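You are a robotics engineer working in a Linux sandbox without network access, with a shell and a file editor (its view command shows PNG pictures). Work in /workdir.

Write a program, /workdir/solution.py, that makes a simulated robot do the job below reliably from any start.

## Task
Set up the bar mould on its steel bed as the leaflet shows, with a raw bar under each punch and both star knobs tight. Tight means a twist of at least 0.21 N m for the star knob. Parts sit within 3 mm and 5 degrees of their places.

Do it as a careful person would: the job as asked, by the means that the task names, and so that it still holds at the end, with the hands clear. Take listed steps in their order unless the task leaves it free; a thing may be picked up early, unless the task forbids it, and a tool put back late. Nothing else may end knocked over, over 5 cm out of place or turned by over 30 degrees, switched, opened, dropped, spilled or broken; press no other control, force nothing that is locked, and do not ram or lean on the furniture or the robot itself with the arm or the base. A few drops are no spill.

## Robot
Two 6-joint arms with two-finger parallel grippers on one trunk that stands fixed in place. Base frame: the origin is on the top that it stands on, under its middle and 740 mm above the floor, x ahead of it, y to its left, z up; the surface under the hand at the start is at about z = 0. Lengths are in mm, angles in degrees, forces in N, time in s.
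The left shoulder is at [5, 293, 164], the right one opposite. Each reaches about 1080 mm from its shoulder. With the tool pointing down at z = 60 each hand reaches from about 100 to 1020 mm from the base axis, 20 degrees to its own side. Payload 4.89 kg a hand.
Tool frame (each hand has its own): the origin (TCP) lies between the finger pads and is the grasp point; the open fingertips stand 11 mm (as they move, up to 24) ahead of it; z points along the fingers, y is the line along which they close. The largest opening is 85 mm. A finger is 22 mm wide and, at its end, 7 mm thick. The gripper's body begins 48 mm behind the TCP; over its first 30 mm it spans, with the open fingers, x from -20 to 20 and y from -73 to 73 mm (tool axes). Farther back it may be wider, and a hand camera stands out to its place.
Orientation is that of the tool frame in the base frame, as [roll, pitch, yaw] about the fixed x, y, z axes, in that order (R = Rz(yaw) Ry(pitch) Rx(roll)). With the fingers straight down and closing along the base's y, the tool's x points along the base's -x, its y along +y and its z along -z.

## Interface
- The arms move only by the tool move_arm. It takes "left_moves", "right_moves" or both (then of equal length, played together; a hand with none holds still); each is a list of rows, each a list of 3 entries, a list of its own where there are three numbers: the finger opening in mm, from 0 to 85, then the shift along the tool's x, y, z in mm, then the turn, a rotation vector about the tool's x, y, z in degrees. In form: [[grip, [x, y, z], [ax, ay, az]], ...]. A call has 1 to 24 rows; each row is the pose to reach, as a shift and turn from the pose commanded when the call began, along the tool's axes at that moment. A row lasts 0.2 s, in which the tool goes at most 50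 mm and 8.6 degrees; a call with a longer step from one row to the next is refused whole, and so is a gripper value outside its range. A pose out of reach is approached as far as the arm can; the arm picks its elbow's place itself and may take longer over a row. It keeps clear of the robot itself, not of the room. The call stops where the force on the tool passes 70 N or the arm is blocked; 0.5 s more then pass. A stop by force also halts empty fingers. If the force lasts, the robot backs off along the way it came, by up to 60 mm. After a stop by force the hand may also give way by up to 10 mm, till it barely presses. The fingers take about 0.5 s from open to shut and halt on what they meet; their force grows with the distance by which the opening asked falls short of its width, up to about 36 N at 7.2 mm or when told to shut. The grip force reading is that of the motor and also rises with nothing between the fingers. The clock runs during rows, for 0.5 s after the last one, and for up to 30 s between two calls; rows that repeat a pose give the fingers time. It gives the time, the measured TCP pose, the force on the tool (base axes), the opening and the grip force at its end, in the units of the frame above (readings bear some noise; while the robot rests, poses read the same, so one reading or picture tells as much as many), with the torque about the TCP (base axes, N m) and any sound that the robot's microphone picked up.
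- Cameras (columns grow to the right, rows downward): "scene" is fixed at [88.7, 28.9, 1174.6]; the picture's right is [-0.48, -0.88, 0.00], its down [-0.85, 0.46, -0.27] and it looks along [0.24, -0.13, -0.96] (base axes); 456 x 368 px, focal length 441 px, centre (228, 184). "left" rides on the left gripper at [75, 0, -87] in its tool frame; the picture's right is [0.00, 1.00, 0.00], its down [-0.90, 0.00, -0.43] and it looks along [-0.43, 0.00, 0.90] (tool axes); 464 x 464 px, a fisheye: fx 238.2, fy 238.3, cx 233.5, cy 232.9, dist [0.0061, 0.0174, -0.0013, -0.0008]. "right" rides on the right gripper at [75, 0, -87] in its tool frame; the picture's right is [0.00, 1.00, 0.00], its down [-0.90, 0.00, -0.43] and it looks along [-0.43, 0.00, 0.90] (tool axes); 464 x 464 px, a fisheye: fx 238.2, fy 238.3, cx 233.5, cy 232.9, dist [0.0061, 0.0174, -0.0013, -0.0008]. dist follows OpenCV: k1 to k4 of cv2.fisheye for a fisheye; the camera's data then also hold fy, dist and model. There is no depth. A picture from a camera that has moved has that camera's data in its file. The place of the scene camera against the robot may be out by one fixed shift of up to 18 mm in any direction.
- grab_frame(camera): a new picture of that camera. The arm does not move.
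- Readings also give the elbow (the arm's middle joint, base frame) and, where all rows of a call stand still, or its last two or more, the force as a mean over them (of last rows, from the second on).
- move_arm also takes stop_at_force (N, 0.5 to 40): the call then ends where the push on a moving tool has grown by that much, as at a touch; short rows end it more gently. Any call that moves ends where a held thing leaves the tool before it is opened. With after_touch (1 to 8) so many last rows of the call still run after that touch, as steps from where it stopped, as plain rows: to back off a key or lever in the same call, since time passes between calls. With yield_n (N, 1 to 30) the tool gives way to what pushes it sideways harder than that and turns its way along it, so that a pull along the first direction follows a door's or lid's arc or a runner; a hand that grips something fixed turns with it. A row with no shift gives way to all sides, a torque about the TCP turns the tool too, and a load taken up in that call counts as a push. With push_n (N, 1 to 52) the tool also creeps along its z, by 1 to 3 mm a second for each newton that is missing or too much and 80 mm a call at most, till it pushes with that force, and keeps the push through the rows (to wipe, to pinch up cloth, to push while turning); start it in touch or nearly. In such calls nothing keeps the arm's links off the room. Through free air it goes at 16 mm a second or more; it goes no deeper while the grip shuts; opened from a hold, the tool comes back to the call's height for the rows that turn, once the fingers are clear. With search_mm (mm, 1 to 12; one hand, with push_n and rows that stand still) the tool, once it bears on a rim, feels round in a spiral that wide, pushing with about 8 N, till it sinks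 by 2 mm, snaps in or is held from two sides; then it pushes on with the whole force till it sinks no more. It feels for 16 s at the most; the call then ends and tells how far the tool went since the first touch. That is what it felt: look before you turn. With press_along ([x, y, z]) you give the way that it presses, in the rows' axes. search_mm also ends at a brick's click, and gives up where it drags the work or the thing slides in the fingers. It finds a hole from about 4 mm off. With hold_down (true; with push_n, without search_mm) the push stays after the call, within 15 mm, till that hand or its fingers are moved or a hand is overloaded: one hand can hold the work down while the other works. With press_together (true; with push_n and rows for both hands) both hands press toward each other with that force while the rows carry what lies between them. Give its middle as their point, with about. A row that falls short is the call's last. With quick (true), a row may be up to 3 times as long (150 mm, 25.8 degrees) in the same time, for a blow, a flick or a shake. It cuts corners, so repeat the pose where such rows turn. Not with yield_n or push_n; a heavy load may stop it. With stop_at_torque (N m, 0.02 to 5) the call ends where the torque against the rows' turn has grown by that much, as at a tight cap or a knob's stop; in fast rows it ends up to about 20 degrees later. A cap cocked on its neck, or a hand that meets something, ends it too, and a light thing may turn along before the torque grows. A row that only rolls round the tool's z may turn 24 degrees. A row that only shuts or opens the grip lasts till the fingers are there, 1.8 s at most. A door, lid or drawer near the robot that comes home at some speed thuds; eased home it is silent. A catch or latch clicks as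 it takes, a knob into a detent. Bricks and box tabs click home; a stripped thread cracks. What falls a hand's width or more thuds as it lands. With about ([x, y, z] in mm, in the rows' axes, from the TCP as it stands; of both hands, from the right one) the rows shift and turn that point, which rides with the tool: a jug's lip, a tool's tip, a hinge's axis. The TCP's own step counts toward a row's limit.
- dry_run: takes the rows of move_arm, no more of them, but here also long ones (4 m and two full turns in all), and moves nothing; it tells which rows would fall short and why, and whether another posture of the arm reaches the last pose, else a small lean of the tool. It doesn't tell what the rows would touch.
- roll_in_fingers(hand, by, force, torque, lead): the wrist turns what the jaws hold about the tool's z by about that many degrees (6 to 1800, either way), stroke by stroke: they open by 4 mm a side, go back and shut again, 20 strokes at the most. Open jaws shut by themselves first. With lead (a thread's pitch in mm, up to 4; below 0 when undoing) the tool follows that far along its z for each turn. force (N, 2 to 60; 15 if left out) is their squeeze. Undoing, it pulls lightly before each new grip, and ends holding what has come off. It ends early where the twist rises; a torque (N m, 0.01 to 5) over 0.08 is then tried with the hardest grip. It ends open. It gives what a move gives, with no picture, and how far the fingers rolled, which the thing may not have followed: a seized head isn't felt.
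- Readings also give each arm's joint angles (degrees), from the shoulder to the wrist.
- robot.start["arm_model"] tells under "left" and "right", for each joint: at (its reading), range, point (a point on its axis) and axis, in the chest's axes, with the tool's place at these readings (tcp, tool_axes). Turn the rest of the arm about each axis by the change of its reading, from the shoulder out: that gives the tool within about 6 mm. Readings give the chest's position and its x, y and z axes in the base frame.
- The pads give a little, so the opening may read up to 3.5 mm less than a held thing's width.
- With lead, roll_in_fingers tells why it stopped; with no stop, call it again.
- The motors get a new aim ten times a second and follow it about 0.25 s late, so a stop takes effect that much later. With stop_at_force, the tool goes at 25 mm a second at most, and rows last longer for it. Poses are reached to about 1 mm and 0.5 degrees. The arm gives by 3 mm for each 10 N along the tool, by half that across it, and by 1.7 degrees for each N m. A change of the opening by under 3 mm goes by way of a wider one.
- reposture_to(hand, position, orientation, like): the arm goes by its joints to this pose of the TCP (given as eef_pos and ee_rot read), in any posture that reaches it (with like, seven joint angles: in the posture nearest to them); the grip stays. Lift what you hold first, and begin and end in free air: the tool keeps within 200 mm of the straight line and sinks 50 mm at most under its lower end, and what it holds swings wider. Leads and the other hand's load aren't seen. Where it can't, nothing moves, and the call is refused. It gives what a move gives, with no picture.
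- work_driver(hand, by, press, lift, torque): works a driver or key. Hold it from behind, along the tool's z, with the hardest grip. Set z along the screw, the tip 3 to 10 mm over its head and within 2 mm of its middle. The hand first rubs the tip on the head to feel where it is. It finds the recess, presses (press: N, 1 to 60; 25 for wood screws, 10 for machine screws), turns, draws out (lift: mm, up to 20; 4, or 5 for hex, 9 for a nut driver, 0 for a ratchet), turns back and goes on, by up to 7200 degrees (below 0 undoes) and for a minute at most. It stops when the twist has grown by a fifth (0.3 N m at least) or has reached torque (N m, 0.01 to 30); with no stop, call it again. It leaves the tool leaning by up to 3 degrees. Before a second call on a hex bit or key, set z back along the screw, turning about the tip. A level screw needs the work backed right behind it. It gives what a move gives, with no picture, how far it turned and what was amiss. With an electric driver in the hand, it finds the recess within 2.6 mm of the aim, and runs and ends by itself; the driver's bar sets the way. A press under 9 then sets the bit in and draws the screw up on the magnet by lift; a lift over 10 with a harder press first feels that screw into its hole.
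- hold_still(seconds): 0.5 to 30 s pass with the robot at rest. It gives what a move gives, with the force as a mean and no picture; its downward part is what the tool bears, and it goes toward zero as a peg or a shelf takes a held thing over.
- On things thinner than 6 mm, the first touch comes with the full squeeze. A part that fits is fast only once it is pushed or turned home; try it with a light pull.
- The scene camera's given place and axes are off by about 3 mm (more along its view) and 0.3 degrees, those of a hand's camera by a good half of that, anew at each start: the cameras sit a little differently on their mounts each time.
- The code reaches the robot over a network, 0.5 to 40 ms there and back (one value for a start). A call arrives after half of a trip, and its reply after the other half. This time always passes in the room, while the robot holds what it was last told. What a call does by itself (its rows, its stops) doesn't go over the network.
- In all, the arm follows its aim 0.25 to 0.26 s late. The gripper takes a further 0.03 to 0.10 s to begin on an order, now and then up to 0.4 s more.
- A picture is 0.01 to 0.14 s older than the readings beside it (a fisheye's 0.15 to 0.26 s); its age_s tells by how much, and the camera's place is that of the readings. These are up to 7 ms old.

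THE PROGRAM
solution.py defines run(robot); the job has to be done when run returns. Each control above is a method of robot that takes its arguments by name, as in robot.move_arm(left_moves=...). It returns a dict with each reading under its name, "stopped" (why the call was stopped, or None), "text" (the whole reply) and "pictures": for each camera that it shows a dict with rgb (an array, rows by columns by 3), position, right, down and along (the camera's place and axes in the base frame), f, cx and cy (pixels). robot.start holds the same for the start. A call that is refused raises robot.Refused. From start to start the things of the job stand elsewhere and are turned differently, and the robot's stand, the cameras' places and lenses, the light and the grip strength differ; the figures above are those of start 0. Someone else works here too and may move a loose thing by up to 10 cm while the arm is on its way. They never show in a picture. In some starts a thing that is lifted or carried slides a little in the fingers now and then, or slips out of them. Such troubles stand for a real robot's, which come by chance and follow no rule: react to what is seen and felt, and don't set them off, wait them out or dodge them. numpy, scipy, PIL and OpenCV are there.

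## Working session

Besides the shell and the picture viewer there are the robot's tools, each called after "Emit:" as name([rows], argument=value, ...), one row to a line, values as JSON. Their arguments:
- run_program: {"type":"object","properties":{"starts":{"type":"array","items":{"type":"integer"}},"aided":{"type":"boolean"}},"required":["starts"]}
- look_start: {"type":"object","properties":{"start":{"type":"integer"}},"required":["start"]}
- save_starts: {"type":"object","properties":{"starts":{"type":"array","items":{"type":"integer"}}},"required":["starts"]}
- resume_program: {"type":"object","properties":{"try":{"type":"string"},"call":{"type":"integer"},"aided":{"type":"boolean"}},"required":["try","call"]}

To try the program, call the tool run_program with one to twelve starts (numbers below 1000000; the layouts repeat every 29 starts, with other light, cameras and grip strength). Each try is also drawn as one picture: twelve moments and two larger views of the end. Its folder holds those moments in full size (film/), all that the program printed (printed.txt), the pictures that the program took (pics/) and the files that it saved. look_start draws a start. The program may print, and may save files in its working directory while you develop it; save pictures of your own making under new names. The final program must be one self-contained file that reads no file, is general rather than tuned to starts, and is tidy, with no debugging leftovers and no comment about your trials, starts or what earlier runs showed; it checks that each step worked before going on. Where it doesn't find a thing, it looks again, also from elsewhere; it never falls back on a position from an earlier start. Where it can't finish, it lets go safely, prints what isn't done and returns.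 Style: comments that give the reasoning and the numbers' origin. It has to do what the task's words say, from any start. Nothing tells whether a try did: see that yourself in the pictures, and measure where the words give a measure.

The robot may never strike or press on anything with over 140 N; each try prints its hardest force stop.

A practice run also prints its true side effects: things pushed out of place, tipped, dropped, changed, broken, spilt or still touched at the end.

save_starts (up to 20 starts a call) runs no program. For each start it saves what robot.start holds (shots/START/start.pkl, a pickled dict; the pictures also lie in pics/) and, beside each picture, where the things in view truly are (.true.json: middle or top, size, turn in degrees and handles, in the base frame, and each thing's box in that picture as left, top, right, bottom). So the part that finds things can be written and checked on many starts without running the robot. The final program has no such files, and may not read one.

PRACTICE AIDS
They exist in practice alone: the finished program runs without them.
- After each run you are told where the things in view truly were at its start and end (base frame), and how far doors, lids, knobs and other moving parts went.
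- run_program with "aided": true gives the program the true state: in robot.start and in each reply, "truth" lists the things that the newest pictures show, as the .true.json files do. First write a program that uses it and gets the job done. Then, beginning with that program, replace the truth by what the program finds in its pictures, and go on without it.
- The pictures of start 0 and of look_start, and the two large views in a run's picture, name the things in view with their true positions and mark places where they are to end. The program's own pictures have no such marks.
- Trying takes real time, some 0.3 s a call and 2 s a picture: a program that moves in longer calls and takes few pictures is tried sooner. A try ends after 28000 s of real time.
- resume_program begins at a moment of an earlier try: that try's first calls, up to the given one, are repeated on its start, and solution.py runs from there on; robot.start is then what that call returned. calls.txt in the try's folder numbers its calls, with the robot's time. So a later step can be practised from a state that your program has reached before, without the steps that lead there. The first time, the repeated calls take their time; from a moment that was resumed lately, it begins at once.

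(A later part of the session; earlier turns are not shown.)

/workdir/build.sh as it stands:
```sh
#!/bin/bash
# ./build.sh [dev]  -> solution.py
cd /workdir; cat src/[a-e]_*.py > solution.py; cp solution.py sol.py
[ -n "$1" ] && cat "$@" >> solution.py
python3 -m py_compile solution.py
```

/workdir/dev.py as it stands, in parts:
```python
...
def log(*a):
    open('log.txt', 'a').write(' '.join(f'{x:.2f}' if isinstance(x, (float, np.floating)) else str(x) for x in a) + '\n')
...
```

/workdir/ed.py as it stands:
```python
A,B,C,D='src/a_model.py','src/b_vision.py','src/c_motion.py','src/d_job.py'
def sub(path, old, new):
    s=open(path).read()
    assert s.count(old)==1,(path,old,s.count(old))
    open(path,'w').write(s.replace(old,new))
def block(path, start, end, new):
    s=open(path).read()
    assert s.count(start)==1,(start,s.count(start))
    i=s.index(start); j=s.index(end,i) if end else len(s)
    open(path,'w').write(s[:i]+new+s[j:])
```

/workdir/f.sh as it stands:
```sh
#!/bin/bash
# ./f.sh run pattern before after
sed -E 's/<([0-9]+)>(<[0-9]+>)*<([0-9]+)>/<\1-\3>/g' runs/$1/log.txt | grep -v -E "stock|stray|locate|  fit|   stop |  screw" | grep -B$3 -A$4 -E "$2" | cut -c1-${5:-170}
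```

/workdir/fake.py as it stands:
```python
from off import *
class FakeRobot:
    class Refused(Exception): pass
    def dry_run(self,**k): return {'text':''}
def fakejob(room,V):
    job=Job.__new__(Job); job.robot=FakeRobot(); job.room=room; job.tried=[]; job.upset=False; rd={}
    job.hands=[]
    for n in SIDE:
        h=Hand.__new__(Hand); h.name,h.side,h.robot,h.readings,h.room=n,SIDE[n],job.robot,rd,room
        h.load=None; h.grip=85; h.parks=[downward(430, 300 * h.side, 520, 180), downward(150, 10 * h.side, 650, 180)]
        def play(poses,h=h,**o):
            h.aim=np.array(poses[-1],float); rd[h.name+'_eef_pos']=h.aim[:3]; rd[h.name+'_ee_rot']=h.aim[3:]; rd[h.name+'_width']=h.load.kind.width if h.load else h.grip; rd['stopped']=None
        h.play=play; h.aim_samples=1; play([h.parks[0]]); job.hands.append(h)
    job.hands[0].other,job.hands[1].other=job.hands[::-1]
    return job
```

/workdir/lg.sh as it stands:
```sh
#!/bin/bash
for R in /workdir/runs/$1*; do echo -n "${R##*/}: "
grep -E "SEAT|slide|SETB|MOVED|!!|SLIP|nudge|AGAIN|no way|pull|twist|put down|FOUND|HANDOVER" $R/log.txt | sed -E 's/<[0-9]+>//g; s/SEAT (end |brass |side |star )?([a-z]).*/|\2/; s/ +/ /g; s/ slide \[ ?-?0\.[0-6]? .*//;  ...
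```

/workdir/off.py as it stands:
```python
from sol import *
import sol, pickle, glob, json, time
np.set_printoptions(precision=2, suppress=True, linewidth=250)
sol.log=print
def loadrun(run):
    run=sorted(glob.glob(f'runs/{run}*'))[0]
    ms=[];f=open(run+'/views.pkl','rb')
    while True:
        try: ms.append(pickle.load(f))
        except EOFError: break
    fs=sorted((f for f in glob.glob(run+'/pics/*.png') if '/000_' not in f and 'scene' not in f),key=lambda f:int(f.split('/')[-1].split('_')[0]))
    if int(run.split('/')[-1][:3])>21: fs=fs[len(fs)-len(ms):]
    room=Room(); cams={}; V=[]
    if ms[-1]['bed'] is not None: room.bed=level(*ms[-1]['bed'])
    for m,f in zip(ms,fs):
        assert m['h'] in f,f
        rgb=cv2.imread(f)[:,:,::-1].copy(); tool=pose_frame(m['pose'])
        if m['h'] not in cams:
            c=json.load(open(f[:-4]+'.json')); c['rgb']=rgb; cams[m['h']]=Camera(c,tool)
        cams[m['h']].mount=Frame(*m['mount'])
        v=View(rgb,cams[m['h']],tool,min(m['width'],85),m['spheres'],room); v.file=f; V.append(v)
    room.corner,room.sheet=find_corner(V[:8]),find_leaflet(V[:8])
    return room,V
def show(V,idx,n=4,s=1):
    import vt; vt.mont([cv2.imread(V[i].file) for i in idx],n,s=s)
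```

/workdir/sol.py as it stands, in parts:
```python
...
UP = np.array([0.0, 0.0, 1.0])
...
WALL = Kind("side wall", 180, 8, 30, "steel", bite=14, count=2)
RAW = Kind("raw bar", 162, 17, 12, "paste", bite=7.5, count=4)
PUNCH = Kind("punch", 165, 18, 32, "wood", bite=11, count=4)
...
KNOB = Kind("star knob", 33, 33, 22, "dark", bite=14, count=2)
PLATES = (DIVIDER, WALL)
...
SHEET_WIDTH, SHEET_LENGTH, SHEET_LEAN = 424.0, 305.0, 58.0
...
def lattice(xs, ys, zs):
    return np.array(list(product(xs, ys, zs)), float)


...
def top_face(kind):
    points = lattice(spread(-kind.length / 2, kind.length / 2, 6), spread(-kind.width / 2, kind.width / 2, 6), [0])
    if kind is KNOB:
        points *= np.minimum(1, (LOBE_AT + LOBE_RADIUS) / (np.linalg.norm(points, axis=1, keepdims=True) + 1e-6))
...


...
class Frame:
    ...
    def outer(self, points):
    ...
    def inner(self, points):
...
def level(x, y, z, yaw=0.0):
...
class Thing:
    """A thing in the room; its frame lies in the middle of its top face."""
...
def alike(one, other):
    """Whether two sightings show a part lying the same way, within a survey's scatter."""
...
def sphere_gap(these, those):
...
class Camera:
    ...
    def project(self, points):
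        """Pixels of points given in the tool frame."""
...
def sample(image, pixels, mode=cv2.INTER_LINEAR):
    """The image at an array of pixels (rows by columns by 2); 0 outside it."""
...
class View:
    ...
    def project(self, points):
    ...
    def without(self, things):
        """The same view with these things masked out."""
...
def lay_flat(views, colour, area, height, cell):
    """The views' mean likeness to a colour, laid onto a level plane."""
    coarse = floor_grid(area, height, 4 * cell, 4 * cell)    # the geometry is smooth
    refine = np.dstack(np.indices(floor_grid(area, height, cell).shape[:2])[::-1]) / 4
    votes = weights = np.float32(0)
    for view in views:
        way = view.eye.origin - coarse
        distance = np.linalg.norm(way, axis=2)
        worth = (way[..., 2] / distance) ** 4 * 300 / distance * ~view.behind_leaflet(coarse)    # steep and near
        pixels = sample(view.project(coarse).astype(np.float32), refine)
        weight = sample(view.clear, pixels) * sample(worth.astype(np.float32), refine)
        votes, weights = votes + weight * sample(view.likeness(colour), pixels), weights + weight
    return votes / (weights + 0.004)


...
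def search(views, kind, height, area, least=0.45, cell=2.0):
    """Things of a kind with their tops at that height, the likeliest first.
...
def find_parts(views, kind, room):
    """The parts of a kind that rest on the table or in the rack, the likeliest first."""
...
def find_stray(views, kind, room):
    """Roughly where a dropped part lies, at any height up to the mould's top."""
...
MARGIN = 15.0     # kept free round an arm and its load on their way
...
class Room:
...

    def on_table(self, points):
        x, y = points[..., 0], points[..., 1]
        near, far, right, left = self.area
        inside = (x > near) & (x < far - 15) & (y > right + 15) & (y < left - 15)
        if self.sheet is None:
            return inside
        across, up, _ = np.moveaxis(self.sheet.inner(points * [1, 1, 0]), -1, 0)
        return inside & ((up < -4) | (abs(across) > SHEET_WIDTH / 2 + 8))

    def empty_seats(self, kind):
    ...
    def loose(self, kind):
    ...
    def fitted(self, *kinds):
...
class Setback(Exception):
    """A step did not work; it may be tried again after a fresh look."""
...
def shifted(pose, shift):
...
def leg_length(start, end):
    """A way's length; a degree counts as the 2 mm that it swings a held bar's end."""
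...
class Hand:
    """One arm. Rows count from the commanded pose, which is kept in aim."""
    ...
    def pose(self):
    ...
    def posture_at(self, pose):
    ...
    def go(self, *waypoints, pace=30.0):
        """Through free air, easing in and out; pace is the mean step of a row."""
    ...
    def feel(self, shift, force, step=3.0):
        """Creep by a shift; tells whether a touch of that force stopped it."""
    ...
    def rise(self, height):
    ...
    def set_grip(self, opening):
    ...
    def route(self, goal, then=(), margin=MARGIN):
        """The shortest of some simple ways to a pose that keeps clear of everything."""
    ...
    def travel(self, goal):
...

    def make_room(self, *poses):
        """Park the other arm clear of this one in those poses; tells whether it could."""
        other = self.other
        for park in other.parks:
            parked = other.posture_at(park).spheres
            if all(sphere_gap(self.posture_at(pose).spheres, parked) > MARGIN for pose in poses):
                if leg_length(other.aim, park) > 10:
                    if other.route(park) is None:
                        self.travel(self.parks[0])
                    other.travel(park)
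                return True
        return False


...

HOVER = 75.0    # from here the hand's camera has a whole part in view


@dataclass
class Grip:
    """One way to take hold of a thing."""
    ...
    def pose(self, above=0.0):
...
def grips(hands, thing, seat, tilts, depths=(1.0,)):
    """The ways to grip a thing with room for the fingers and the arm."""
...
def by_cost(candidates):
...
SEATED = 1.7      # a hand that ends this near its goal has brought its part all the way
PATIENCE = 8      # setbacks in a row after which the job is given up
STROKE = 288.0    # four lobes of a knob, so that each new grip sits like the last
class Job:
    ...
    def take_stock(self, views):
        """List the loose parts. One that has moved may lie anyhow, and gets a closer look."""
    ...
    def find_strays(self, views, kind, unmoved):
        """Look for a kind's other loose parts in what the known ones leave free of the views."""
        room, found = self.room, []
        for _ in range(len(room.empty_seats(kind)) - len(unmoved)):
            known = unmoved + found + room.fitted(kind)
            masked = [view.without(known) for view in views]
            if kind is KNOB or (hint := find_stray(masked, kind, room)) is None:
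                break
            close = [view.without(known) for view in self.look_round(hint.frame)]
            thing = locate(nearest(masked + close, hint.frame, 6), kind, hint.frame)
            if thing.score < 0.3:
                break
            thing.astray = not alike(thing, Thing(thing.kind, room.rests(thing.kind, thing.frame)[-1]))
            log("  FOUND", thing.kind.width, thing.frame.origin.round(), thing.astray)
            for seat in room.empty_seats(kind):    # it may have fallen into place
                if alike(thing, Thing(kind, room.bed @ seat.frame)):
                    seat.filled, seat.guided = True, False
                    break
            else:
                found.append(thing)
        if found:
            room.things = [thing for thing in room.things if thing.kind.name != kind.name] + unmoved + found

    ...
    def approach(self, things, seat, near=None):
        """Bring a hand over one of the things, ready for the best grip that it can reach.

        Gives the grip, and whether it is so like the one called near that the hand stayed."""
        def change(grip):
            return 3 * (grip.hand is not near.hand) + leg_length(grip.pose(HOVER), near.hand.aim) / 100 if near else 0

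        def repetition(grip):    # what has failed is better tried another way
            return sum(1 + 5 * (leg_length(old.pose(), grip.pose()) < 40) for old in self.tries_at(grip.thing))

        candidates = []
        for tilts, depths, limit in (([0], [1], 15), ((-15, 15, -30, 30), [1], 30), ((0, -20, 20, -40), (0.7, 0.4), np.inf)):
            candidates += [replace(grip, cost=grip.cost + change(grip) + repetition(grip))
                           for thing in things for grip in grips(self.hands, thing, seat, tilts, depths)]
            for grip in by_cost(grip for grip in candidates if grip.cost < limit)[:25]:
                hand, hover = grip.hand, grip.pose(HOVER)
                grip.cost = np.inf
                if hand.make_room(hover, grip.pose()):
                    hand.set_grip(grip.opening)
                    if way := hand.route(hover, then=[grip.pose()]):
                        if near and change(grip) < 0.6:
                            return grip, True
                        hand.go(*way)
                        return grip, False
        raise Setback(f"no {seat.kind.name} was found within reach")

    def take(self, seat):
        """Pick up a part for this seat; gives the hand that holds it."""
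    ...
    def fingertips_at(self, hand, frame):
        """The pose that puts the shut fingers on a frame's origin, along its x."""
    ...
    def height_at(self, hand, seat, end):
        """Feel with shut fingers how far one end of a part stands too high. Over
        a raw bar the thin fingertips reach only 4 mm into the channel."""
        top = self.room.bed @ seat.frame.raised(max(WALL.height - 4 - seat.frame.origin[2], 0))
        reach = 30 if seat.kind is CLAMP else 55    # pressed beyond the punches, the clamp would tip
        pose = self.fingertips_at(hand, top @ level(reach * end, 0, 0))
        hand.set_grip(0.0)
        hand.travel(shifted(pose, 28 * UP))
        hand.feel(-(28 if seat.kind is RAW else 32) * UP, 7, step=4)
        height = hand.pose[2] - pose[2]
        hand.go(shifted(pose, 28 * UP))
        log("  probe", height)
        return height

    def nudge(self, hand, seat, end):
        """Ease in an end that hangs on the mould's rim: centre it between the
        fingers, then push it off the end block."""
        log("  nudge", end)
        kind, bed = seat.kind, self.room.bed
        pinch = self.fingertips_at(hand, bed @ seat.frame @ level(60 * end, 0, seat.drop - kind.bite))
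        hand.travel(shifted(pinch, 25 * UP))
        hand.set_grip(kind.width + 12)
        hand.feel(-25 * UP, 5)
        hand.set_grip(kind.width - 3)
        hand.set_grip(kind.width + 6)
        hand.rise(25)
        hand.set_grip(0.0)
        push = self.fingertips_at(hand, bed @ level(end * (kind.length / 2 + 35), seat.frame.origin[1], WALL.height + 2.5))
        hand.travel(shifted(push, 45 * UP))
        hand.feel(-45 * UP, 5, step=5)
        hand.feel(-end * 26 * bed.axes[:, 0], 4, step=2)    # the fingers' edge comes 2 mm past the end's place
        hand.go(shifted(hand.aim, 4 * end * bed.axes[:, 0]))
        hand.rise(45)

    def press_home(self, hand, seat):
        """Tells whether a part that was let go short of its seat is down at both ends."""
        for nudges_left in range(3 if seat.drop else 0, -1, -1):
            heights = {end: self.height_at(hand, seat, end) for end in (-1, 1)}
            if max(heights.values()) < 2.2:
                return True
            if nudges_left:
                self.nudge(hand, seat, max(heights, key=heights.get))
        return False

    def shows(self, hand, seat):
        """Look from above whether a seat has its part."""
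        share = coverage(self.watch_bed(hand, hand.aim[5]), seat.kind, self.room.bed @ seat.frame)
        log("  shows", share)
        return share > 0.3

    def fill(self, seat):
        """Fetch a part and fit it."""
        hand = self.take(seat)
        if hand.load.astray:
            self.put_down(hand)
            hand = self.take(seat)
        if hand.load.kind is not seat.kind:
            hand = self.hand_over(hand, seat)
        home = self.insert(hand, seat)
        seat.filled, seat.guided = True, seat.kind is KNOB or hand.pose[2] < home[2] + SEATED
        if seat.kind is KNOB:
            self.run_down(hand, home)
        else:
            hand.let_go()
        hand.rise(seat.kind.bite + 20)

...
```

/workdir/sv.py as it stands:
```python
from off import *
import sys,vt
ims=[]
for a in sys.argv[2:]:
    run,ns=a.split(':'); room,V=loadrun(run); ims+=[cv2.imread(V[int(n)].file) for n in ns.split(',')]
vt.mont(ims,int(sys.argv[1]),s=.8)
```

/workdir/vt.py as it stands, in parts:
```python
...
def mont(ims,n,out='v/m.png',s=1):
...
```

```bash
cd /workdir; sed -E 's/<([0-9]+)>(<[0-9]+>)*<([0-9]+)>/<\1-\3>/g' runs/036_start49/log.txt | grep -v -E "stock [^s]|stock star|   stop " | grep -B6 -A24 "not in its place" | cut -c1-200; echo; grep -E "stock star" runs/036_start51/log.txt | sed -E 's/<([0-9]+)>(<[0-9]+>)*<([0-9]+)>/<\1-\3>/g' | head -5
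python3 - <<'E'
import glob,re,collections,numpy as np
d=collections.defaultdict(list)
for r in sorted(glob.glob('runs/03*')):
    for l in re.sub(r'<\d+>','',open(r+'/log.txt').read()).split('\n'):
        if l.startswith('SEAT'): seat=l[5:].rsplit(' ',3)[0]
        if l.startswith('  shows'): d[seat].append((float(l.split()[1]),r[5:].replace('_start',':')))
for k,v in d.items(): print(k,len(v),sorted(v)[:6])
E
```

```text
  lined [-0.4   0.27 35.66  0.3   0.03 -0.2 ]
  insert 9.16 True
  insert 9.16 True
  insert 9.06 True
  probe 7.19
  probe 25.93
SETBACK the side wall is not in its place
<50-57>stock side wall [(303, -637, 29, 0, 0.5)]
  stray [([492.0, -644.0, 32.0], 0, 30, 0.74), ([304.0, -644.0, 32.0], 0, 30, 0.72), ([360.0, -88.0, 42.0], 88, 8, 0.64), ([672.0, -644.0, 20.0], 0, 30, 0.54), ([459.0, -639.0, 32.0], 4, 30, 0.54), ([
<58-61>  locate 8 [360.08 -86.78  43.86] [-29.51   0.19  87.91] 0.71
     fit 8 [360.43 -86.82  43.56] [-20.81  -0.15  87.78] 0.71
  locate 30 [357.79 -89.54  55.04] [50.    6.15 85.62] 0.57
     fit 30 [355.93 -86.77  56.08] [57.56  0.71 87.54] 0.53
  FOUND 8 [360. -87.  44.] True
SEAT side wall 424.90 371 55
<62>  grip right [-30.     0.    10.48] [ 355.54 -116.67   53.28  159.19   -0.15   87.78] 12 434.90
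  closed 11.30 29.7 [-2.04  1.07  0.62  0.71  0.25  0.02]
<63>  held [-2.2 -5. ] 11.30
SETBACK the fingers missed the side wall
<64-80>stock side wall [(289, -634, 30, 1, 0.3)]
  stray [([604.0, -644.0, 32.0], 0, 30, 0.78), ([292.0, -644.0, 44.0], 0, 30, 0.76), ([468.0, -644.0, 32.0], 0, 30, 0.71), ([362.0, -88.0, 42.0], 88, 8, 0.63), ([633.0, -648.0, 22.0], -6, 30, 0.56), (
<81-84>  locate 8 [361.41 -88.21  41.32] [-31.78  -0.21  88.22] 0.70
     fit 8 [360.66 -87.97  43.26] [-23.31  -0.08  88.08] 0.65
  locate 30 [365.65 -85.76  44.59] [38.88  0.39 88.06] 0.51
     fit 30 [368.44 -88.23  33.83] [41.29 -0.23 88.11] 0.46
  FOUND 8 [361. -88.  43.] True
SEAT side wall 559.40 473 80
<85>  grip right [30.   -0.   10.48] [357.52 -57.86  52.92 203.31   0.08 268.08] 11.00 569.40
SETBACK the fingers met something beside the side wall
<86-102>stock side wall [(290, -635, 30, 0, 0.39), (620, -635, 29, 0, 0.38)]
  stray [([290.0, -644.0, 44.0], 0, 30, 0.78), ([668.0, -644.0, 32.0], 0, 30, 0.72), ([530.0, -644.0, 32.0], 0, 30, 0.7), ([426.0, -644.0, 44.0], 0, 30, 0.62), ([293.0, -652.0, 29.0], 5, 30, 0.57), ([

stock star knob [(222, -58, 22, 6, 0.84), (116, -316, 21, 17, 0.71)]
<101-108>stock star knob [(115, -316, 21, 25, 0.82), (62, -347, 22, 5, 0.35)]
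<109-125>stock star knob [(114, -315, 22, 29, 0.84)]
<126-142>stock star knob [(114, -315, 22, 30, 0.83)]
<143-159>stock star knob [(114, -315, 22, 29, 0.82)]
end block 84 [(0.97, '030:13'), (0.97, '030:13'), (0.97, '030:15'), (0.97, '030:18'), (0.97, '030:18'), (0.97, '030:19')]
brass divider 117 [(0.78, '033:41'), (0.8, '036:52'), (0.89, '033:39'), (0.89, '033:40'), (0.9, '032:1'), (0.91, '033:15')]
side wall 71 [(0.91, '030:21'), (0.92, '030:21'), (0.94, '036:53'), (0.95, '033:42'), (0.96, '030:23'), (0.96, '030:24')]
raw bar 132 [(0.66, '030:20'), (0.68, '032:7'), (0.7, '030:20'), (0.71, '030:19'), (0.71, '036:53'), (0.72, '031:17')]
punch 128 [(0.67, '032:7'), (0.69, '030:21'), (0.69, '033:15'), (0.71, '036:44'), (0.71, '036:50'), (0.75, '036:45')]
clamp bar 30 [(0.82, '033:41'), (0.82, '036:45'), (0.82, '036:46'), (0.83, '030:18'), (0.83, '030:20'), (0.83, '030:21')]
star knob 58 [(0.85, '030:20'), (0.85, '033:39'), (0.87, '036:46'), (0.88, '032:3'), (0.88, '033:40'), (0.88, '036:46')]
DONE 2 [(0.97, '035:31'), (0.98, '035:31')]
```

```bash
cd /workdir && ./f.sh 036_start49 "not in its place" 14 0; cat > t12.py <<'E'
from off import *
import vt
room,V=loadrun('036_start49')
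ims=[cv2.imread(V[n].file) for n in (49,58,59,60,62,63,81,85)]
vt.mont(ims,4,s=.8)
E
python3 t12.py
```

```text
  sight side wall [432.3  135.91  38.  ] 89.27 [1.   0.98 1.   0.75] 0.98 0.34
  sight side wall [420.87 143.21   8.  ] 89.65 [0.   0.09 0.   1.  ] 0.00 0.30
  sight side wall [420.38 137.63  28.  ] 89.24 [0.   0.   1.   0.93] 0.00 0.35
  grip left [-30.     0.    10.48] [431.92 105.91  48.48 180.    -0.    89.27] 20 323.50
  closed 7.80 29.7 [-0.62  0.79 -1.08  0.2   0.1  -0.07]
<47>  held [ 0.2 -0.6] 7.80
<48>  bed [ 0.35  0.13 -0.  ] 0.04 [1.   1.   1.   0.97]
<49>  slide [0.  0.8] 7.80 False
  lined [-0.4   0.27 35.66  0.3   0.03 -0.2 ]
  insert 9.16 True
  insert 9.16 True
  insert 9.06 True
  probe 7.19
  probe 25.93
SETBACK the side wall is not in its place
```

View /workdir/v/m.png

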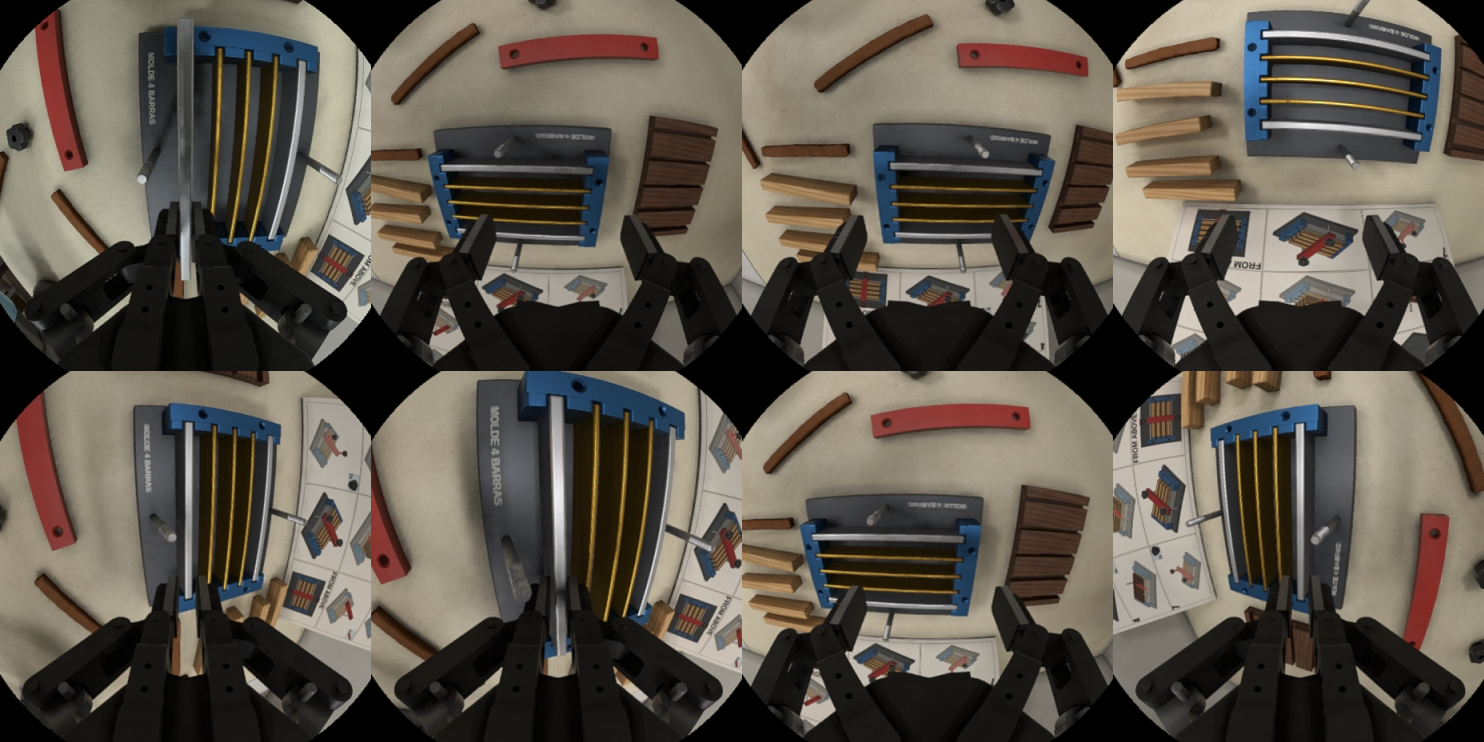

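```bash
cd /workdir && grep -B12 "not in its place" runs/036_start49/log.txt | cut -c1-200; grep -E " 3(3[0-9]|4[0-9]|5[0-9])\.[0-9] s" runs/036_start49/calls.txt | tr '\n' ';' | sed 's/ s move_arm//g'; echo; grep -h "   stop " runs/036*/log.txt | sed -E 's/<[0-9]+>//g; s/[-0-9.]+/N/g' | sort | uniq -c | cut -c1-200; ./f.sh 036_start49 "SEAT side wall" 0 12 | grep -E "grip|insert|lined" | head -4; grep -m3 "dry" runs/036_start51/log.txt | cut -c1-400; ls runs/036_start49/film
```

```text
<49>  slide [0.  0.8] 7.80 False
  lined [-0.4   0.27 35.66  0.3   0.03 -0.2 ]
   stop stopped in row 13 (left hand): the force on the tool changed by as much as was asked; the commanded pose now lies on the row's line, as far along as the tool go 1
  insert 9.16 True
   stop stopped in row 4 (left hand): the force on the tool changed by as much as was asked; the commanded pose now lies on the row's line, as far along as the tool got 1
  insert 9.16 True
   stop stopped in row 4 (left hand): the force on the tool changed by as much as was asked; the commanded pose now lies on the row's line, as far along as the tool got 3
  insert 9.06 True
   stop stopped in row 8 (left hand): the force on the tool changed by as much as was asked; the commanded pose now lies on the row's line, as far along as the tool got 1
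  probe 7.19
   stop stopped in row 3 (left hand): the force on the tool changed by as much as was asked; the commanded pose now lies on the row's line, as far along as the tool got 1
  probe 25.93
SETBACK the side wall is not in its place
242 330.1;243 331.4;244 331.5 s grab_frame;245 333.7;246 333.8 s dry_run;247 336.1;248 336.1 s grab_frame;249 336.3 s dry_run;250 337.4;251 340.4;252 340.4 s grab_frame;253 341.6;254 342.5;255 343.4;256 346.6;257 347.9;258 349.2;259 350.6;260 351.9;261 353.2;262 353.3 s dry_run;263 354.2;264 356.3;265 357.3;266 357.3 s dry_run;267 358.7;
     41    stop stopped in row N (left hand): the force on the tool changed by as much as was asked; the commanded pose now lies on the row's line, as far along as the tool go N
     26    stop stopped in row N (left hand): the force on the tool changed by as much as was asked; the commanded pose now lies on the row's line, as far along as the tool got N
      2    stop stopped in row N (left hand): the held thing left the tool; the commanded pose is now the measured one N
      1    stop stopped in row N (left hand): the torque grew by the amount asked; the commanded pose is now the measured one N
     14    stop stopped in row N (right hand): the force on the tool changed by as much as was asked; the commanded pose now lies on the row's line, as far along as the tool g N
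    101    stop stopped in row N (right hand): the force on the tool changed by as much as was asked; the commanded pose now lies on the row's line, as far along as the tool go N
      1    stop stopped in row N (right hand): the torque grew by the amount asked; the commanded pose is now the measured one N
  grip left [-30.     0.    10.48] [469.43 105.83  48.48 180.    -0.    89.37] 20 290.40
  lined [-0.01 -0.   33.37 -0.   -0.07  0.01]
  insert -0.23 False
  grip left [-30.     0.    10.48] [431.92 105.91  48.48 180.    -0.    89.27] 20 323.50
00_0s.png
01_43s.png
02_99s.png
03_129s.png
04_188s.png
05_262s.png
06_361s.png
07_514s.png
08_720s.png
09_848s.png
10_1036s.png
11_1164s.png
```

```bash
cd /workdir && cat > t15.py <<'E'
from fake import *
sol.log=lambda *a:None
room,V=loadrun('036_start51')
for s in room.seats[:-1]: s.filled=True
job=fakejob(room,V); job.find_strays=lambda *a:None; job.take_stock(V[101:109])
th=room.loose(KNOB)[0]; print(th.frame.origin, room.corner)
for tilts in ([0],(-15,15,-30,30),(-40,40,50,-50)):
    G=by_cost(grips(job.hands,th,room.seats[-1],tilts))
    print(tilts,len(G))
    for g in G[:12]:
        h=g.hand; ok=h.make_room(g.pose(HOVER),g.pose())
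        print('  ',h.name,g.pose(),round(g.cost),ok,[round(sphere_gap(h.posture_at(p).spheres,h.other.posture_at(h.other.parks[1]).spheres)) for p in (g.pose(),g.pose(HOVER))], ok and h.route(g.pose(HOVER)) is not None)
E
python3 t15.py; python3 - <<'E'
import glob,re
S={}
for r in sorted(glob.glob('runs/0[23]*')):
    try: t=open(r+'/log.txt').read()
    except: continue
    m=re.search(r'stock star knob (.*)',t); c=re.search(r'sheet .* (\[\d+ \d+\])',t)
    if m and c: S[int(r.split('start')[1])%29]=([k[:2] for k in eval(m[1])[:2]],c[1], S.get(int(r.split('start')[1])%29,(0,0,False))[2] or t.count('twist')>1)
for k in sorted(S): print(k,*S[k],end=' | ')
E
```

```text
[ 115.29 -316.18   22.  ] [765 546]
[0] 9
   left [ 115.29 -316.18   31.44  180.      0.     25.77] 48 False [6, 2] False
   left [ 115.29 -316.18   31.44  180.      0.     61.77] 48 False [6, 10] False
   left [ 115.29 -316.18   31.44  180.      0.     97.77] 48 False [6, -6] False
   left [ 115.29 -316.18   31.44  180.      0.    133.77] 48 False [-14, -19] False
   left [ 115.29 -316.18   31.44  180.      0.    169.77] 48 False [-14, -20] False
   left [ 115.29 -316.18   31.44  180.     -0.    205.77] 48 False [-28, -22] False
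   left [ 115.29 -316.18   31.44  180.     -0.    241.77] 48 False [-42, -40] False
   left [ 115.29 -316.18   31.44  180.     -0.    -46.23] 48 False [-14, -19] False
   left [ 115.29 -316.18   31.44  180.     -0.    -10.23] 48 False [-14, -20] False
(-15, 15, -30, 30) 33
   left [ 114.47 -310.17   33.49  180.     15.     97.77] 50 False [30, 13] False
   left [ 118.16 -310.83   33.49  180.     15.     61.77] 50 True [34, 38] True
   left [ 118.16 -310.83   33.49  180.    -15.    241.77] 50 False [-14, -1] False
   left [ 111.1  -311.8    33.49  180.     15.    133.77] 50 False [-1, -16] False
   left [ 111.1  -311.8    33.49  180.    -15.    -46.23] 50 False [-1, -16] False
   left [ 120.76 -313.54   33.49  180.     15.     25.77] 50 True [29, 25] True
   left [ 120.76 -313.54   33.49  180.    -15.    205.77] 50 False [-6, 9] False
   left [ 109.32 -315.1    33.49  180.     15.    169.77] 50 False [-22, -27] False
   left [ 109.32 -315.1    33.49  180.    -15.    -10.23] 50 False [-22, -27] False
   left [ 121.26 -317.25   33.49  180.    -15.    169.77] 50 False [-1, -7] False
   left [ 121.26 -317.25   33.49  180.     15.    -10.23] 50 False [-1, -7] False
   left [ 109.83 -318.81   33.49  180.    -15.     25.77] 50 False [-30, -20] False
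(-40, 40, 50, -50) 29
   right [ 122.42 -302.9    33.03  180.     40.     61.77] 48 True [312, 309] True
   right [ 113.26 -301.25   33.03  180.     40.     97.77] 48 True [380, 323] True
   right [ 122.42 -302.9    33.03  180.    -40.    241.77] 48 True [312, 309] True
   right [ 113.26 -301.25   33.03  180.    -40.    277.77] 48 True [380, 323] True
   right [ 123.79 -300.36   31.49  180.     50.     61.77] 49 True [245, 306] True
   right [ 112.87 -298.39   31.49  180.     50.     97.77] 49 True [309, 323] True
   right [ 123.79 -300.36   31.49  180.    -50.    241.77] 49 True [245, 306] True
   right [ 112.87 -298.39   31.49  180.    -50.    277.77] 49 True [309, 323] True
   left [ 113.26 -301.25   33.03  180.     40.     97.77] 53 True [44, 38] True
   left [ 122.42 -302.9    33.03  180.     40.     61.77] 53 True [49, 58] True
   left [ 122.42 -302.9    33.03  180.    -40.    241.77] 53 True [48, 51] True
   left [ 104.87 -305.3    33.03  180.     40.    133.77] 53 False [23, -7] False
1 [(197, -15), (203, 151)] [762 540] False | 2 [(229, 129), (45, -270)] [711 591] True | 3 [(132, -6), (209, 166)] [765 549] True | 4 [(267, 207), (193, -55)] [762 642] False | 5 [(250, 196), (50, 194)] [765 591] True | 7 [(124, 96), (184, 98)] [765 648] False | 10 [(76, -82), (125, 32)] [711 546] True | 11 [(183, 38), (166, 131)] [714 543] True | 12 [(300, 14), (142, -43)] [762 540] True | 13 [(109, -198), (74, 131)] [765 648] True | 14 [(276, 81), (113, -64)] [765 543] True | 15 [(94, -24), (208, -172)] [768 546] True | 16 [(179, 226), (187, 149)] [762 645] True | 17 [(168, -213), (318, 402)] [711 594] True | 18 [(108, -56), (276, 125)] [759 540] True | 19 [(207, -117), (151, 5)] [765 591] True | 20 [(157, -52), (104, 69)] [762 540] True | 21 [(191, -11), (299, -130)] [762 642] True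 | 22 [(222, -58), (116, -316)] [762 543] False | 23 [(220, 18), (296, 221)] [765 594] True | 24 [(106, -181), (301, 205)] [762 591] True | 25 [(106, -198), (83, 275)] [762 642] True | 26 [(220, 56), (285, -75)] [762 642] True | 27 [(222, 36), (94, -84)] [765 543] False | 28 [(103, -97), (240, 152)] [762 546] True | 
```

```bash
cd /workdir && sed -E 's/<([0-9]+)>(<[0-9]+>)*<([0-9]+)>/<\1-\3>/g' runs/036_start51/log.txt | grep -A8 -m2 "SEAT star" | tail -9 | cut -c1-200; cat > t15.py <<'E'
from fake import *
sol.log=lambda *a:None
room,V=loadrun('036_start51')
for s in room.seats[:-1]: s.filled=True
job=fakejob(room,V); job.find_strays=lambda *a:None; job.take_stock(V[101:109])
mr=Hand.make_room
def m(self,*p):
    r=mr(self,*p); print(self.name[0],p[1][4:].round(),r,end='; '); return r
Hand.make_room=m
print(job.approach(room.loose(KNOB),room.seats[-1]))
E
python3 t15.py 2>&1 | cut -c1-1200 | tail -12
```

```text
SEAT star knob 805.80 664 58
SETBACK no star knob was found within reach
<101-108>stock star knob [(115, -316, 21, 25, 0.82), (62, -347, 22, 5, 0.35)]
SEAT star knob 838.10 692 62
SETBACK no star knob was found within reach
<109-125>stock star knob [(114, -315, 22, 29, 0.84)]
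SEAT star knob 914.00 745 67
SETBACK no star knob was found within reach
<126-142>stock star knob [(114, -315, 22, 30, 0.83)]
l [ -0. 242.] False; l [ -0. 206.] False; l [  0. 170.] False; l [  0. 134.] False; l [ 0. 98.] False; l [ 0. 62.] False; l [ 0. 26.] False; l [ -0. -10.] False; l [ -0. 242.] False; l [ -0. 206.] False; l [ -0. -46.] False; l [  0. 170.] False; l [  0. 134.] False; l [ 0. 98.] False; l [ 0. 62.] False; l [ 0. 26.] False; l [ -0. -10.] False; l [ -0. -46.] False; l [ 0. 26.] False; l [ 0. 62.] False; l [ 0. 98.] False; l [  0. 134.] False; l [  0. 170.] False; l [ -0. 206.] False; l [ -0. 242.] False; Traceback (most recent call last):
  File "/workdir/t15.py", line 10, in <module>
    print(job.approach(room.loose(KNOB),room.seats[-1]))
          ~~~~~~~~~~~~^^^^^^^^^^^^^^^^^^^^^^^^^^^^^^^^^
  File "/workdir/sol.py", line 1411, in approach
    raise Setback(f"no {seat.kind.name} was found within reach")
sol.Setback: no star knob was found within reach
```

```bash
cd /workdir && cat > e.py <<'E'
from ed import *
block(C,'''    def make_room(self, *poses):''',None,'''    def park_clear_of(self, *poses):
        """Where the other arm can wait while this one is in those poses, if anywhere."""
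        for park in self.other.parks:
            parked = self.other.posture_at(park).spheres
            if all(sphere_gap(self.posture_at(pose).spheres, parked) > MARGIN for pose in poses):
                return park
        return None

    def make_room(self, *poses):
        """Park the other arm clear of this one in those poses; tells whether it could."""
        other, park = self.other, self.park_clear_of(*poses)
        if park is not None and leg_length(other.aim, park) > 10:
            if other.route(park) is None:
                self.travel(self.parks[0])
            other.travel(park)
        return park is not None


''')
block(D,'''        candidates = []
        for tilts, depths, limit''','''        raise Setback(f"no {seat.kind.name} was found within''','''        candidates = []
        for tilts, depths, limit in GRIP_STYLES:
            candidates += [replace(grip, cost=grip.cost + change(grip) + repetition(grip))
                           for thing in things for grip in grips(self.hands, thing, seat, tilts, depths)]
            worthwhile = (grip for grip in by_cost(candidates) if grip.cost < limit
                          and grip.hand.park_clear_of(grip.pose(HOVER), grip.pose()) is not None)
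            for grip in islice(worthwhile, 30):
                hand, hover = grip.hand, grip.pose(HOVER)
                grip.cost = np.inf
                hand.make_room(hover, grip.pose())
                hand.set_grip(grip.opening)
                if way := hand.route(hover, then=[grip.pose()]):
                    if near and change(grip) < 0.6:
                        return grip, True
                    hand.go(*way)
                    return grip, False
''')
sub(D,'''HOVER = 75.0    # from here the hand's camera has a whole part in view
''','''HOVER = 75.0    # from here the hand's camera has a whole part in view
# Plain grips come first, then leaning ones, then shallow ones for parts in a tight spot:
# the tool's tilts, the shares of the full bite, and the cost up to which they will do.
GRIP_STYLES = (([0], [1], 15), ([-15, 15, -30, 30], [1], 30), ([0, -20, 20, -40], [0.7, 0.4], np.inf))
''')
block(D,'''    def press_home(self, hand, seat):''','''    def shows(''','''    def press_home(self, hand, seat):
        """Help down a part that was let go short of its seat; tells whether both ends got there."""
        for attempt in range(4):
            heights = {end: self.height_at(hand, seat, end) for end in (-1, 1)}
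            if max(heights.values()) < 2.2:
                return True
            if 0 < attempt < 3 and seat.kind in (*PLATES, RAW, PUNCH):    # the touch alone often does it
                self.nudge(hand, seat, max(heights, key=heights.get))
        return False

''')
sub(D,'''        pinch = self.fingertips_at(hand, bed @ seat.frame @ level(60 * end, 0, seat.drop - kind.bite))
        hand.travel(shifted(pinch, 25 * UP))
        hand.set_grip(kind.width + 12)
        hand.feel(-25 * UP, 5)
        hand.set_grip(kind.width - 3)
        hand.set_grip(kind.width + 6)
        hand.rise(25)
''','''        pinch = self.fingertips_at(hand, bed @ seat.frame @ level(60 * end, 0, max(seat.drop - kind.bite, 1.5)))
        hand.travel(shifted(pinch, PROBE * UP))
        hand.set_grip(kind.width + 12)
        hand.feel(-PROBE * UP, 5)
        hand.set_grip(kind.width - 3)
        hand.set_grip(kind.width + 6)
        hand.rise(PROBE)
''')
sub(D,'''        hand.travel(shifted(pose, 28 * UP))
        hand.feel(-(28 if seat.kind is RAW else 32) * UP, 7, step=4)
        height = hand.pose[2] - pose[2]
        hand.go(shifted(pose, 28 * UP))
''','''        hand.travel(shifted(pose, PROBE * UP))
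        hand.feel(-(PROBE if seat.kind is RAW else PROBE + 4) * UP, 7, step=4)
        height = hand.pose[2] - pose[2]
        hand.go(shifted(pose, PROBE * UP))
''')
sub(D,'''PATIENCE = 8 ''','''PROBE = 34.0      # fingers this far over a seat clear a part that hangs on the mould's rim
PATIENCE = 8 ''')
sub(D,'''        hand.rise(seat.kind.bite + 20)''','''        hand.rise(seat.kind.bite + 24)''')
sub(D,'''            for seat in room.empty_seats(kind):    # it may have fallen into place
                if alike(thing, Thing(kind, room.bed @ seat.frame)):
''','''            for seat in room.empty_seats(kind):    # it may have fallen into place; a touch will tell
                ends = (room.bed @ seat.frame).inner(thing.frame.outer(lattice((-50, 50), [0], [0])))
                if thing.kind is kind and abs(abs(ends) - [50, 0, 0]).max() < 4:
''')
sub(C,'''    def on_table(self, points):
        x, y = points[..., 0], points[..., 1]
        near, far, right, left = self.area
        inside = (x > near) & (x < far - 15) & (y > right + 15) & (y < left - 15)
        if self.sheet is None:
            return inside
        across, up, _ = np.moveaxis(self.sheet.inner(points * [1, 1, 0]), -1, 0)
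        return inside & ((up < -4) | (abs(across) > SHEET_WIDTH / 2 + 8))
''','''    def within_edges(self, points):
        x, y = points[..., 0], points[..., 1]
        near, far, right, left = self.area
        return (x > near) & (x < far - 15) & (y > right + 15) & (y < left - 15)

    def on_table(self, points):
        """Whether points lie over the table, and not under or behind the leaflet."""
        if self.sheet is None:
            return self.within_edges(points)
        across, up, _ = np.moveaxis(self.sheet.inner(points * [1, 1, 0]), -1, 0)
        return self.within_edges(points) & ((up < -4) | (abs(across) > SHEET_WIDTH / 2 + 8))
''')
sub(B,'''        pixels = sample(view.project(coarse).astype(np.float32), refine)
''','''        if height:    # the floor and the walls beyond the table are grey like steel
            worth *= view.room.within_edges(coarse - way * height / way[..., 2:])
        pixels = sample(view.project(coarse).astype(np.float32), refine)
''')
E
python3 e.py && ./build.sh dev.py && cat > t16.py <<'E'
from fake import *
import sys
sol.log=lambda *a:None
room,V=loadrun('036_start51'); rng=np.random.default_rng(int(sys.argv[1]))
bad=[];n=0;t0=time.time()
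while time.time()-t0<400:
    i=rng.choice([0,5,7,11,15,16,17]); seat=room.seats[i]; k=seat.kind
    for j,s in enumerate(room.seats): s.filled=j<i
    th=Thing(k,level(rng.uniform(0,700),rng.uniform(-560,500),k.height,rng.uniform(0,360))); P=th.frame.outer(top_face(k))
    if not room.on_table(P).all() or min(np.hypot(*(P[:,:2]-c).T).min()-r for c,r in (((60,420),80),((60,-420),80),((0,0),55)))<0: continue
    if (abs(room.bed.inner(P)[:,:2])<(120,95)).all(axis=1).any(): continue
    if 200<th.frame.origin[0]<560 and abs(th.frame.origin[1])<400 and rng.random()<.8: continue
    room.things=[th]; job=fakejob(room,V); n+=1
    try: job.approach([th],seat)
    except Setback as e: bad.append((k.name[-4:],*th.frame.origin[:2].astype(int).tolist(),round(th.frame.yaw%180),str(e)[:8]))
print(n,room.corner,room.sheet.origin,sorted(bad))
E
(python3 t16.py 1 & python3 t16.py 2; wait); cat > t15.py <<'E'
from fake import *
room,V=loadrun('036_start49')
for s in room.seats[:6]: s.filled=True
for vs in (V[50:58],V[86:103]):
    print([(t.frame.origin,t.score) for t in find_parts(vs,WALL,room)])
    find_stray([v.without(room.fitted(WALL)) for v in vs],WALL,room)
print(room.corner)
E
python3 t15.py | cut -c1-420
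```

```text
523 [765 546] [570. -48.   0.] [(' bar', 584, 489, 160, 'no raw b'), (' bar', 653, 400, 166, 'no raw b'), ('knob', 8, 302, 110, 'no star '), ('knob', 105, -512, 44, 'no star '), ('lock', 135, -351, 139, 'no end b'), ('unch', 30, 242, 26, 'no punch'), ('unch', 457, 471, 167, 'no punch'), ('unch', 608, 463, 157, 'no punch'), ('unch', 665, 185, 3, 'no punch'), ('unch', 673, 385, 132, 'no punch'), ('unch', 687, 448, 91, 'no punch'), ('wall', 647, 369, 163, 'no side '), ('wall', 655, 486, 177, 'no side ')]
600 [765 546] [570. -48.   0.] [(' bar', 47, 266, 40, 'no raw b'), (' bar', 221, 483, 7, 'no clamp'), (' bar', 407, 438, 166, 'no clamp'), (' bar', 669, -325, 143, 'no raw b'), (' bar', 669, 385, 161, 'no raw b'), (' bar', 688, -500, 85, 'no clamp'), ('knob', 0, 324, 118, 'no star '), ('knob', 15, -518, 5, 'no star '), ('knob', 23, -510, 83, 'no star '), ('knob', 24, -521, 16, 'no star '), ('knob', 137, 495, 88, 'no star '), ('lock', 27, 263, 29, 'no end b'), ('lock', 165, -460, 86, 'no end b'), ('lock', 519, 423, 167, 'no end b'), ('lock', 627, 491, 5, 'no end b'), ('lock', 679, 388, 143, 'no end b'), ('unch', 212, 478, 21, 'no punch'), ('wall', 545, 418, 170, 'no side ')]
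[(array([455.13, -89.32,  44.  ]), np.float64(0.7422175106882979)), (array([360.66, -86.94,  44.  ]), np.float64(0.5849703031832197))]
  stray [([360.0, -88.0, 42.0], 88, 8, 0.64), ([360.0, -84.0, 54.0], 88, 8, 0.51), ([378.0, -56.0, 90.0], 88, 8, 0.41), ([336.0, -62.0, 20.0], 90, 30, 0.34), ([360.0, -86.0, 46.0], 88, 8, 0.7), ([360.0, -87.0, 46.0], 88, 8, 0.7), ([380.0, -57.0, 95.0], 88, 8, 0.5), ([335.0, -65.0, 16.0], 89, 30, 0.48)]
[(array([454.78, -88.99,  44.  ]), np.float64(0.7343455280069142)), (array([360.65, -87.84,  44.  ]), np.float64(0.4778576339220943))]
  stray [([362.0, -88.0, 42.0], 88, 8, 0.57), ([360.0, -86.0, 54.0], 88, 8, 0.49), ([364.0, -90.0, 30.0], 88, 8, 0.38), ([336.0, -94.0, 44.0], 88, 30, 0.36), ([361.0, -84.0, 50.0], 88, 8, 0.69), ([362.0, -89.0, 43.0], 88, 8, 0.69), ([361.0, -87.0, 47.0], 88, 8, 0.7), ([336.0, -92.0, 39.0], 88, 30, 0.48)]
[768 546]
```

```bash
cd /workdir && ./lg.sh 036 | grep -E "start(44|47|48|54)" | cut -c1-700; ./f.sh 036_start54 "not seen in" 5 0;  ./f.sh 036_start47 "missed" 4 1; ./f.sh 036_start48 "missed" 6 1; ./f.sh 036_start44 "another" 4 5
```

```text
036_start44: |b|b|d|d|d|w 1.|w 1.|r|r|r|r|p|p|p|p|c|k ! fingers missed the star knob|k p-9.8|k ! star knob needs another grip putdown|k p-10.6|t t14 0.06 0.08 t14 0.09 0.17 t11 0.27 0.41 t6 0.42 0.42 t3 0.45 0.45 t3 0.39 0.39SEAT DONE 1257.80 1073
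036_start47: |b ! fingers missed the end block FOUND 24 [217. 320. 30.] False|b|b|d|d|d|w|w|r|r|r 1.|r|p|p|p|p|c|k p-10.|k p0.3 p-5.6|t t14 0.07 0.08 t14 0.11 0.22 t12 0.26 0.41 t3 0.43 0.43 t3 0.40 0.40 t3 0.49 0.49SEAT DONE 1175.20 1063
036_start48: |b|b|d|d|d|w SLIP 49 -> [460. 208. 124.] 2.60 stopped in row 8 ( ! side wall slipped out of the fingers FOUND 8 [459. 234. 37.] True|w putdown -2.|w|r -0.8|r|r|r|p|p|p|p|c ! fingers met something beside the clamp bar FOUND 14 [283. 79. 19.] True|c ! fingers missed the clamp bar FOUND 28 [271. 83. 15.] False|c|k p-8.9|k p-5.5|t t14 0.05 0.05 t14 0.05 0.06 t14 0.15 0.24 t13 0.30 0.39 t3 0.43 0.43 t4 0.49 0.49SEAT DONE 1416.20 1241
036_start54: |b|b|d|d -1.2|d -0.8|w SLIP 39 -> [620. 338. 114.] 2.70 stopped in row 8 ( ! side wall slipped out of the fingers FOUND 30 [639. 361. 7.] False|w|w HANDOVER ! side wall was not seen in the left hand putdown|w HANDOVER 3.6 ! side wall slid in the fingers putdown|w|r|r|r|r -1.4|p|p|p|p|c|k p-8.4|k p-8.3|t t14 0.07 0.14 t14 0.17 0.21 t7 0.39 0.39 t7 0.40 0.40SEAT DONE 1441.90 1195
  grip left [60.   -0.   16.51] [636.46 421.61  24.51 180.    -0.   270.81] 42 433.80
  closed 29.70 27.3 [ 0.14 -0.31 -0.81 -0.    0.1  -0.01]
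<60>  held [-0.4  nan] 29.70
  HANDOVER
<61>  sight side wall [342.41 -26.63 253.82] 0.16 [0.   0.42 0.   0.28] 0.81 0.14
SETBACK the side wall was not seen in the left hand
  sight end block [259.68 297.27  24.  ] 99.89 [1.  0.  0.7 1. ] 0.97 0.43
  grip left [-15.     0.     4.13] [264.8  283.15  34.13 180.    -0.    99.79] 36 97.10
  closed 0.00 32.1 [-0.2   0.65  0.27 -0.1   0.   -0.19]
<17>  held [13.8  3.6] 0.00
SETBACK the fingers missed the end block
  FOUND 24 [217. 320.  30.] False
SETBACK the fingers met something beside the clamp bar
  FOUND 14 [283.  79.  19.] True
SEAT clamp bar 856.70 713 98
<122>  grip left [-75.74   0.    21.42] [275.94   2.07  32.63 236.93 -24.64  40.01] 22 873.40
  closed 0.10 31.4 [-0.04  0.03  0.07 -0.03 -0.26 -0.11]
<123>  held [13.8  4.4] 0.10
SETBACK the fingers missed the clamp bar
  FOUND 28 [271.  83.  15.] False
<111>  sight star knob [ 93.69 -23.28  22.  ] 21.99 [ 1. nan nan nan] 0.96 0.81
  grip right [ 4.91 -3.57 11.49] [ 99.58 -24.75  33.49 180.    15.   345.99] 45 933.90
  closed 33.00 24.7 [ 0.02 -0.35  1.21  0.2   0.    0.01]
<112>  held [0. 0.] 33.00
SETBACK the star knob needs another grip
  put down [154.99 -28.63  34.7  180.    15.   324.  ] [ 0.71  0.73 -0.3  -0.2   0.1   0.2 ] [0.03 0.02 0.  ]
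SEAT star knob 994.70 793 73
<121>  sight star knob [150.19 -24.58  22.  ] 0.01 [ 1. nan nan nan] 0.97 0.78
  grip right [ 0.    0.   13.64] [150.19 -24.58  35.64 180.     0.   360.01] 45 1009.70
  closed 32.80 25.0 [ 0.31 -0.42 -0.04 -0.1  -0.   -0.21]
```

```bash
cd /workdir && sed -E 's/<([0-9]+)>(<[0-9]+>)*<([0-9]+)>/<\1-\3>/g' runs/036_start48/log.txt | grep -A22 "beside the clamp" | grep -E "clamp|locate|fit|stray" | cut -c1-230; python3 sv.py 4 036_start48:118,119,120,121
```

```text
SETBACK the fingers met something beside the clamp bar
<110-117>stock clamp bar [(273, 82, 14, 73, 0.82)]
  stray [([274.0, 81.0, 14.0], 72, 28, 0.89), ([276.0, 79.0, 26.0], 72, 28, 0.67), ([276.0, 75.0, 38.0], 76, 28, 0.47), ([276.0, 75.0, 40.0], 74, 14, 0.41), ([274.0, 82.0, 11.0], 72, 28, 0.91), ([274.0, 81.0, 13.0], 72, 28, 0.92),
<118-121>  locate 28 [274.01  82.27  11.56] [10.74 -0.35 72.66] 0.93
     fit 28 [274.34  81.88  14.03] [ 5.19 -0.06 72.62] 0.74
  locate 14 [282.77  79.    16.93] [47.86 -0.44 72.5 ] 0.91
     fit 14 [283.01  79.23  18.79] [49.61 -0.03 72.6 ] 0.75
SEAT clamp bar 856.70 713 98
SETBACK the fingers missed the clamp bar
<124-142>stock clamp bar [(270, 83, 14, 70, 0.79)]
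  stray [([272.0, 83.0, 14.0], 70, 28, 0.93), ([272.0, 79.0, 26.0], 70, 28, 0.73), ([276.0, 75.0, 38.0], 72, 28, 0.56), ([278.0, 71.0, 50.0], 70, 28, 0.46), ([271.0, 84.0, 10.0], 70, 28, 0.91), ([271.0, 84.0, 10.0], 71, 28, 0.91),
<143-146>  locate 28 [271.    83.83  10.88] [-0.22 -0.45 70.41] 0.94
     fit 28 [271.26  82.93  14.7 ] [ 7.56 -0.02 70.48] 0.77
  locate 14 [279.46  80.18  17.19] [45.56 -0.5  70.31] 0.91
     fit 14 [279.64  79.68  18.94] [49.03 -0.03 70.48] 0.74
SEAT clamp bar 1000.60 832 123
```

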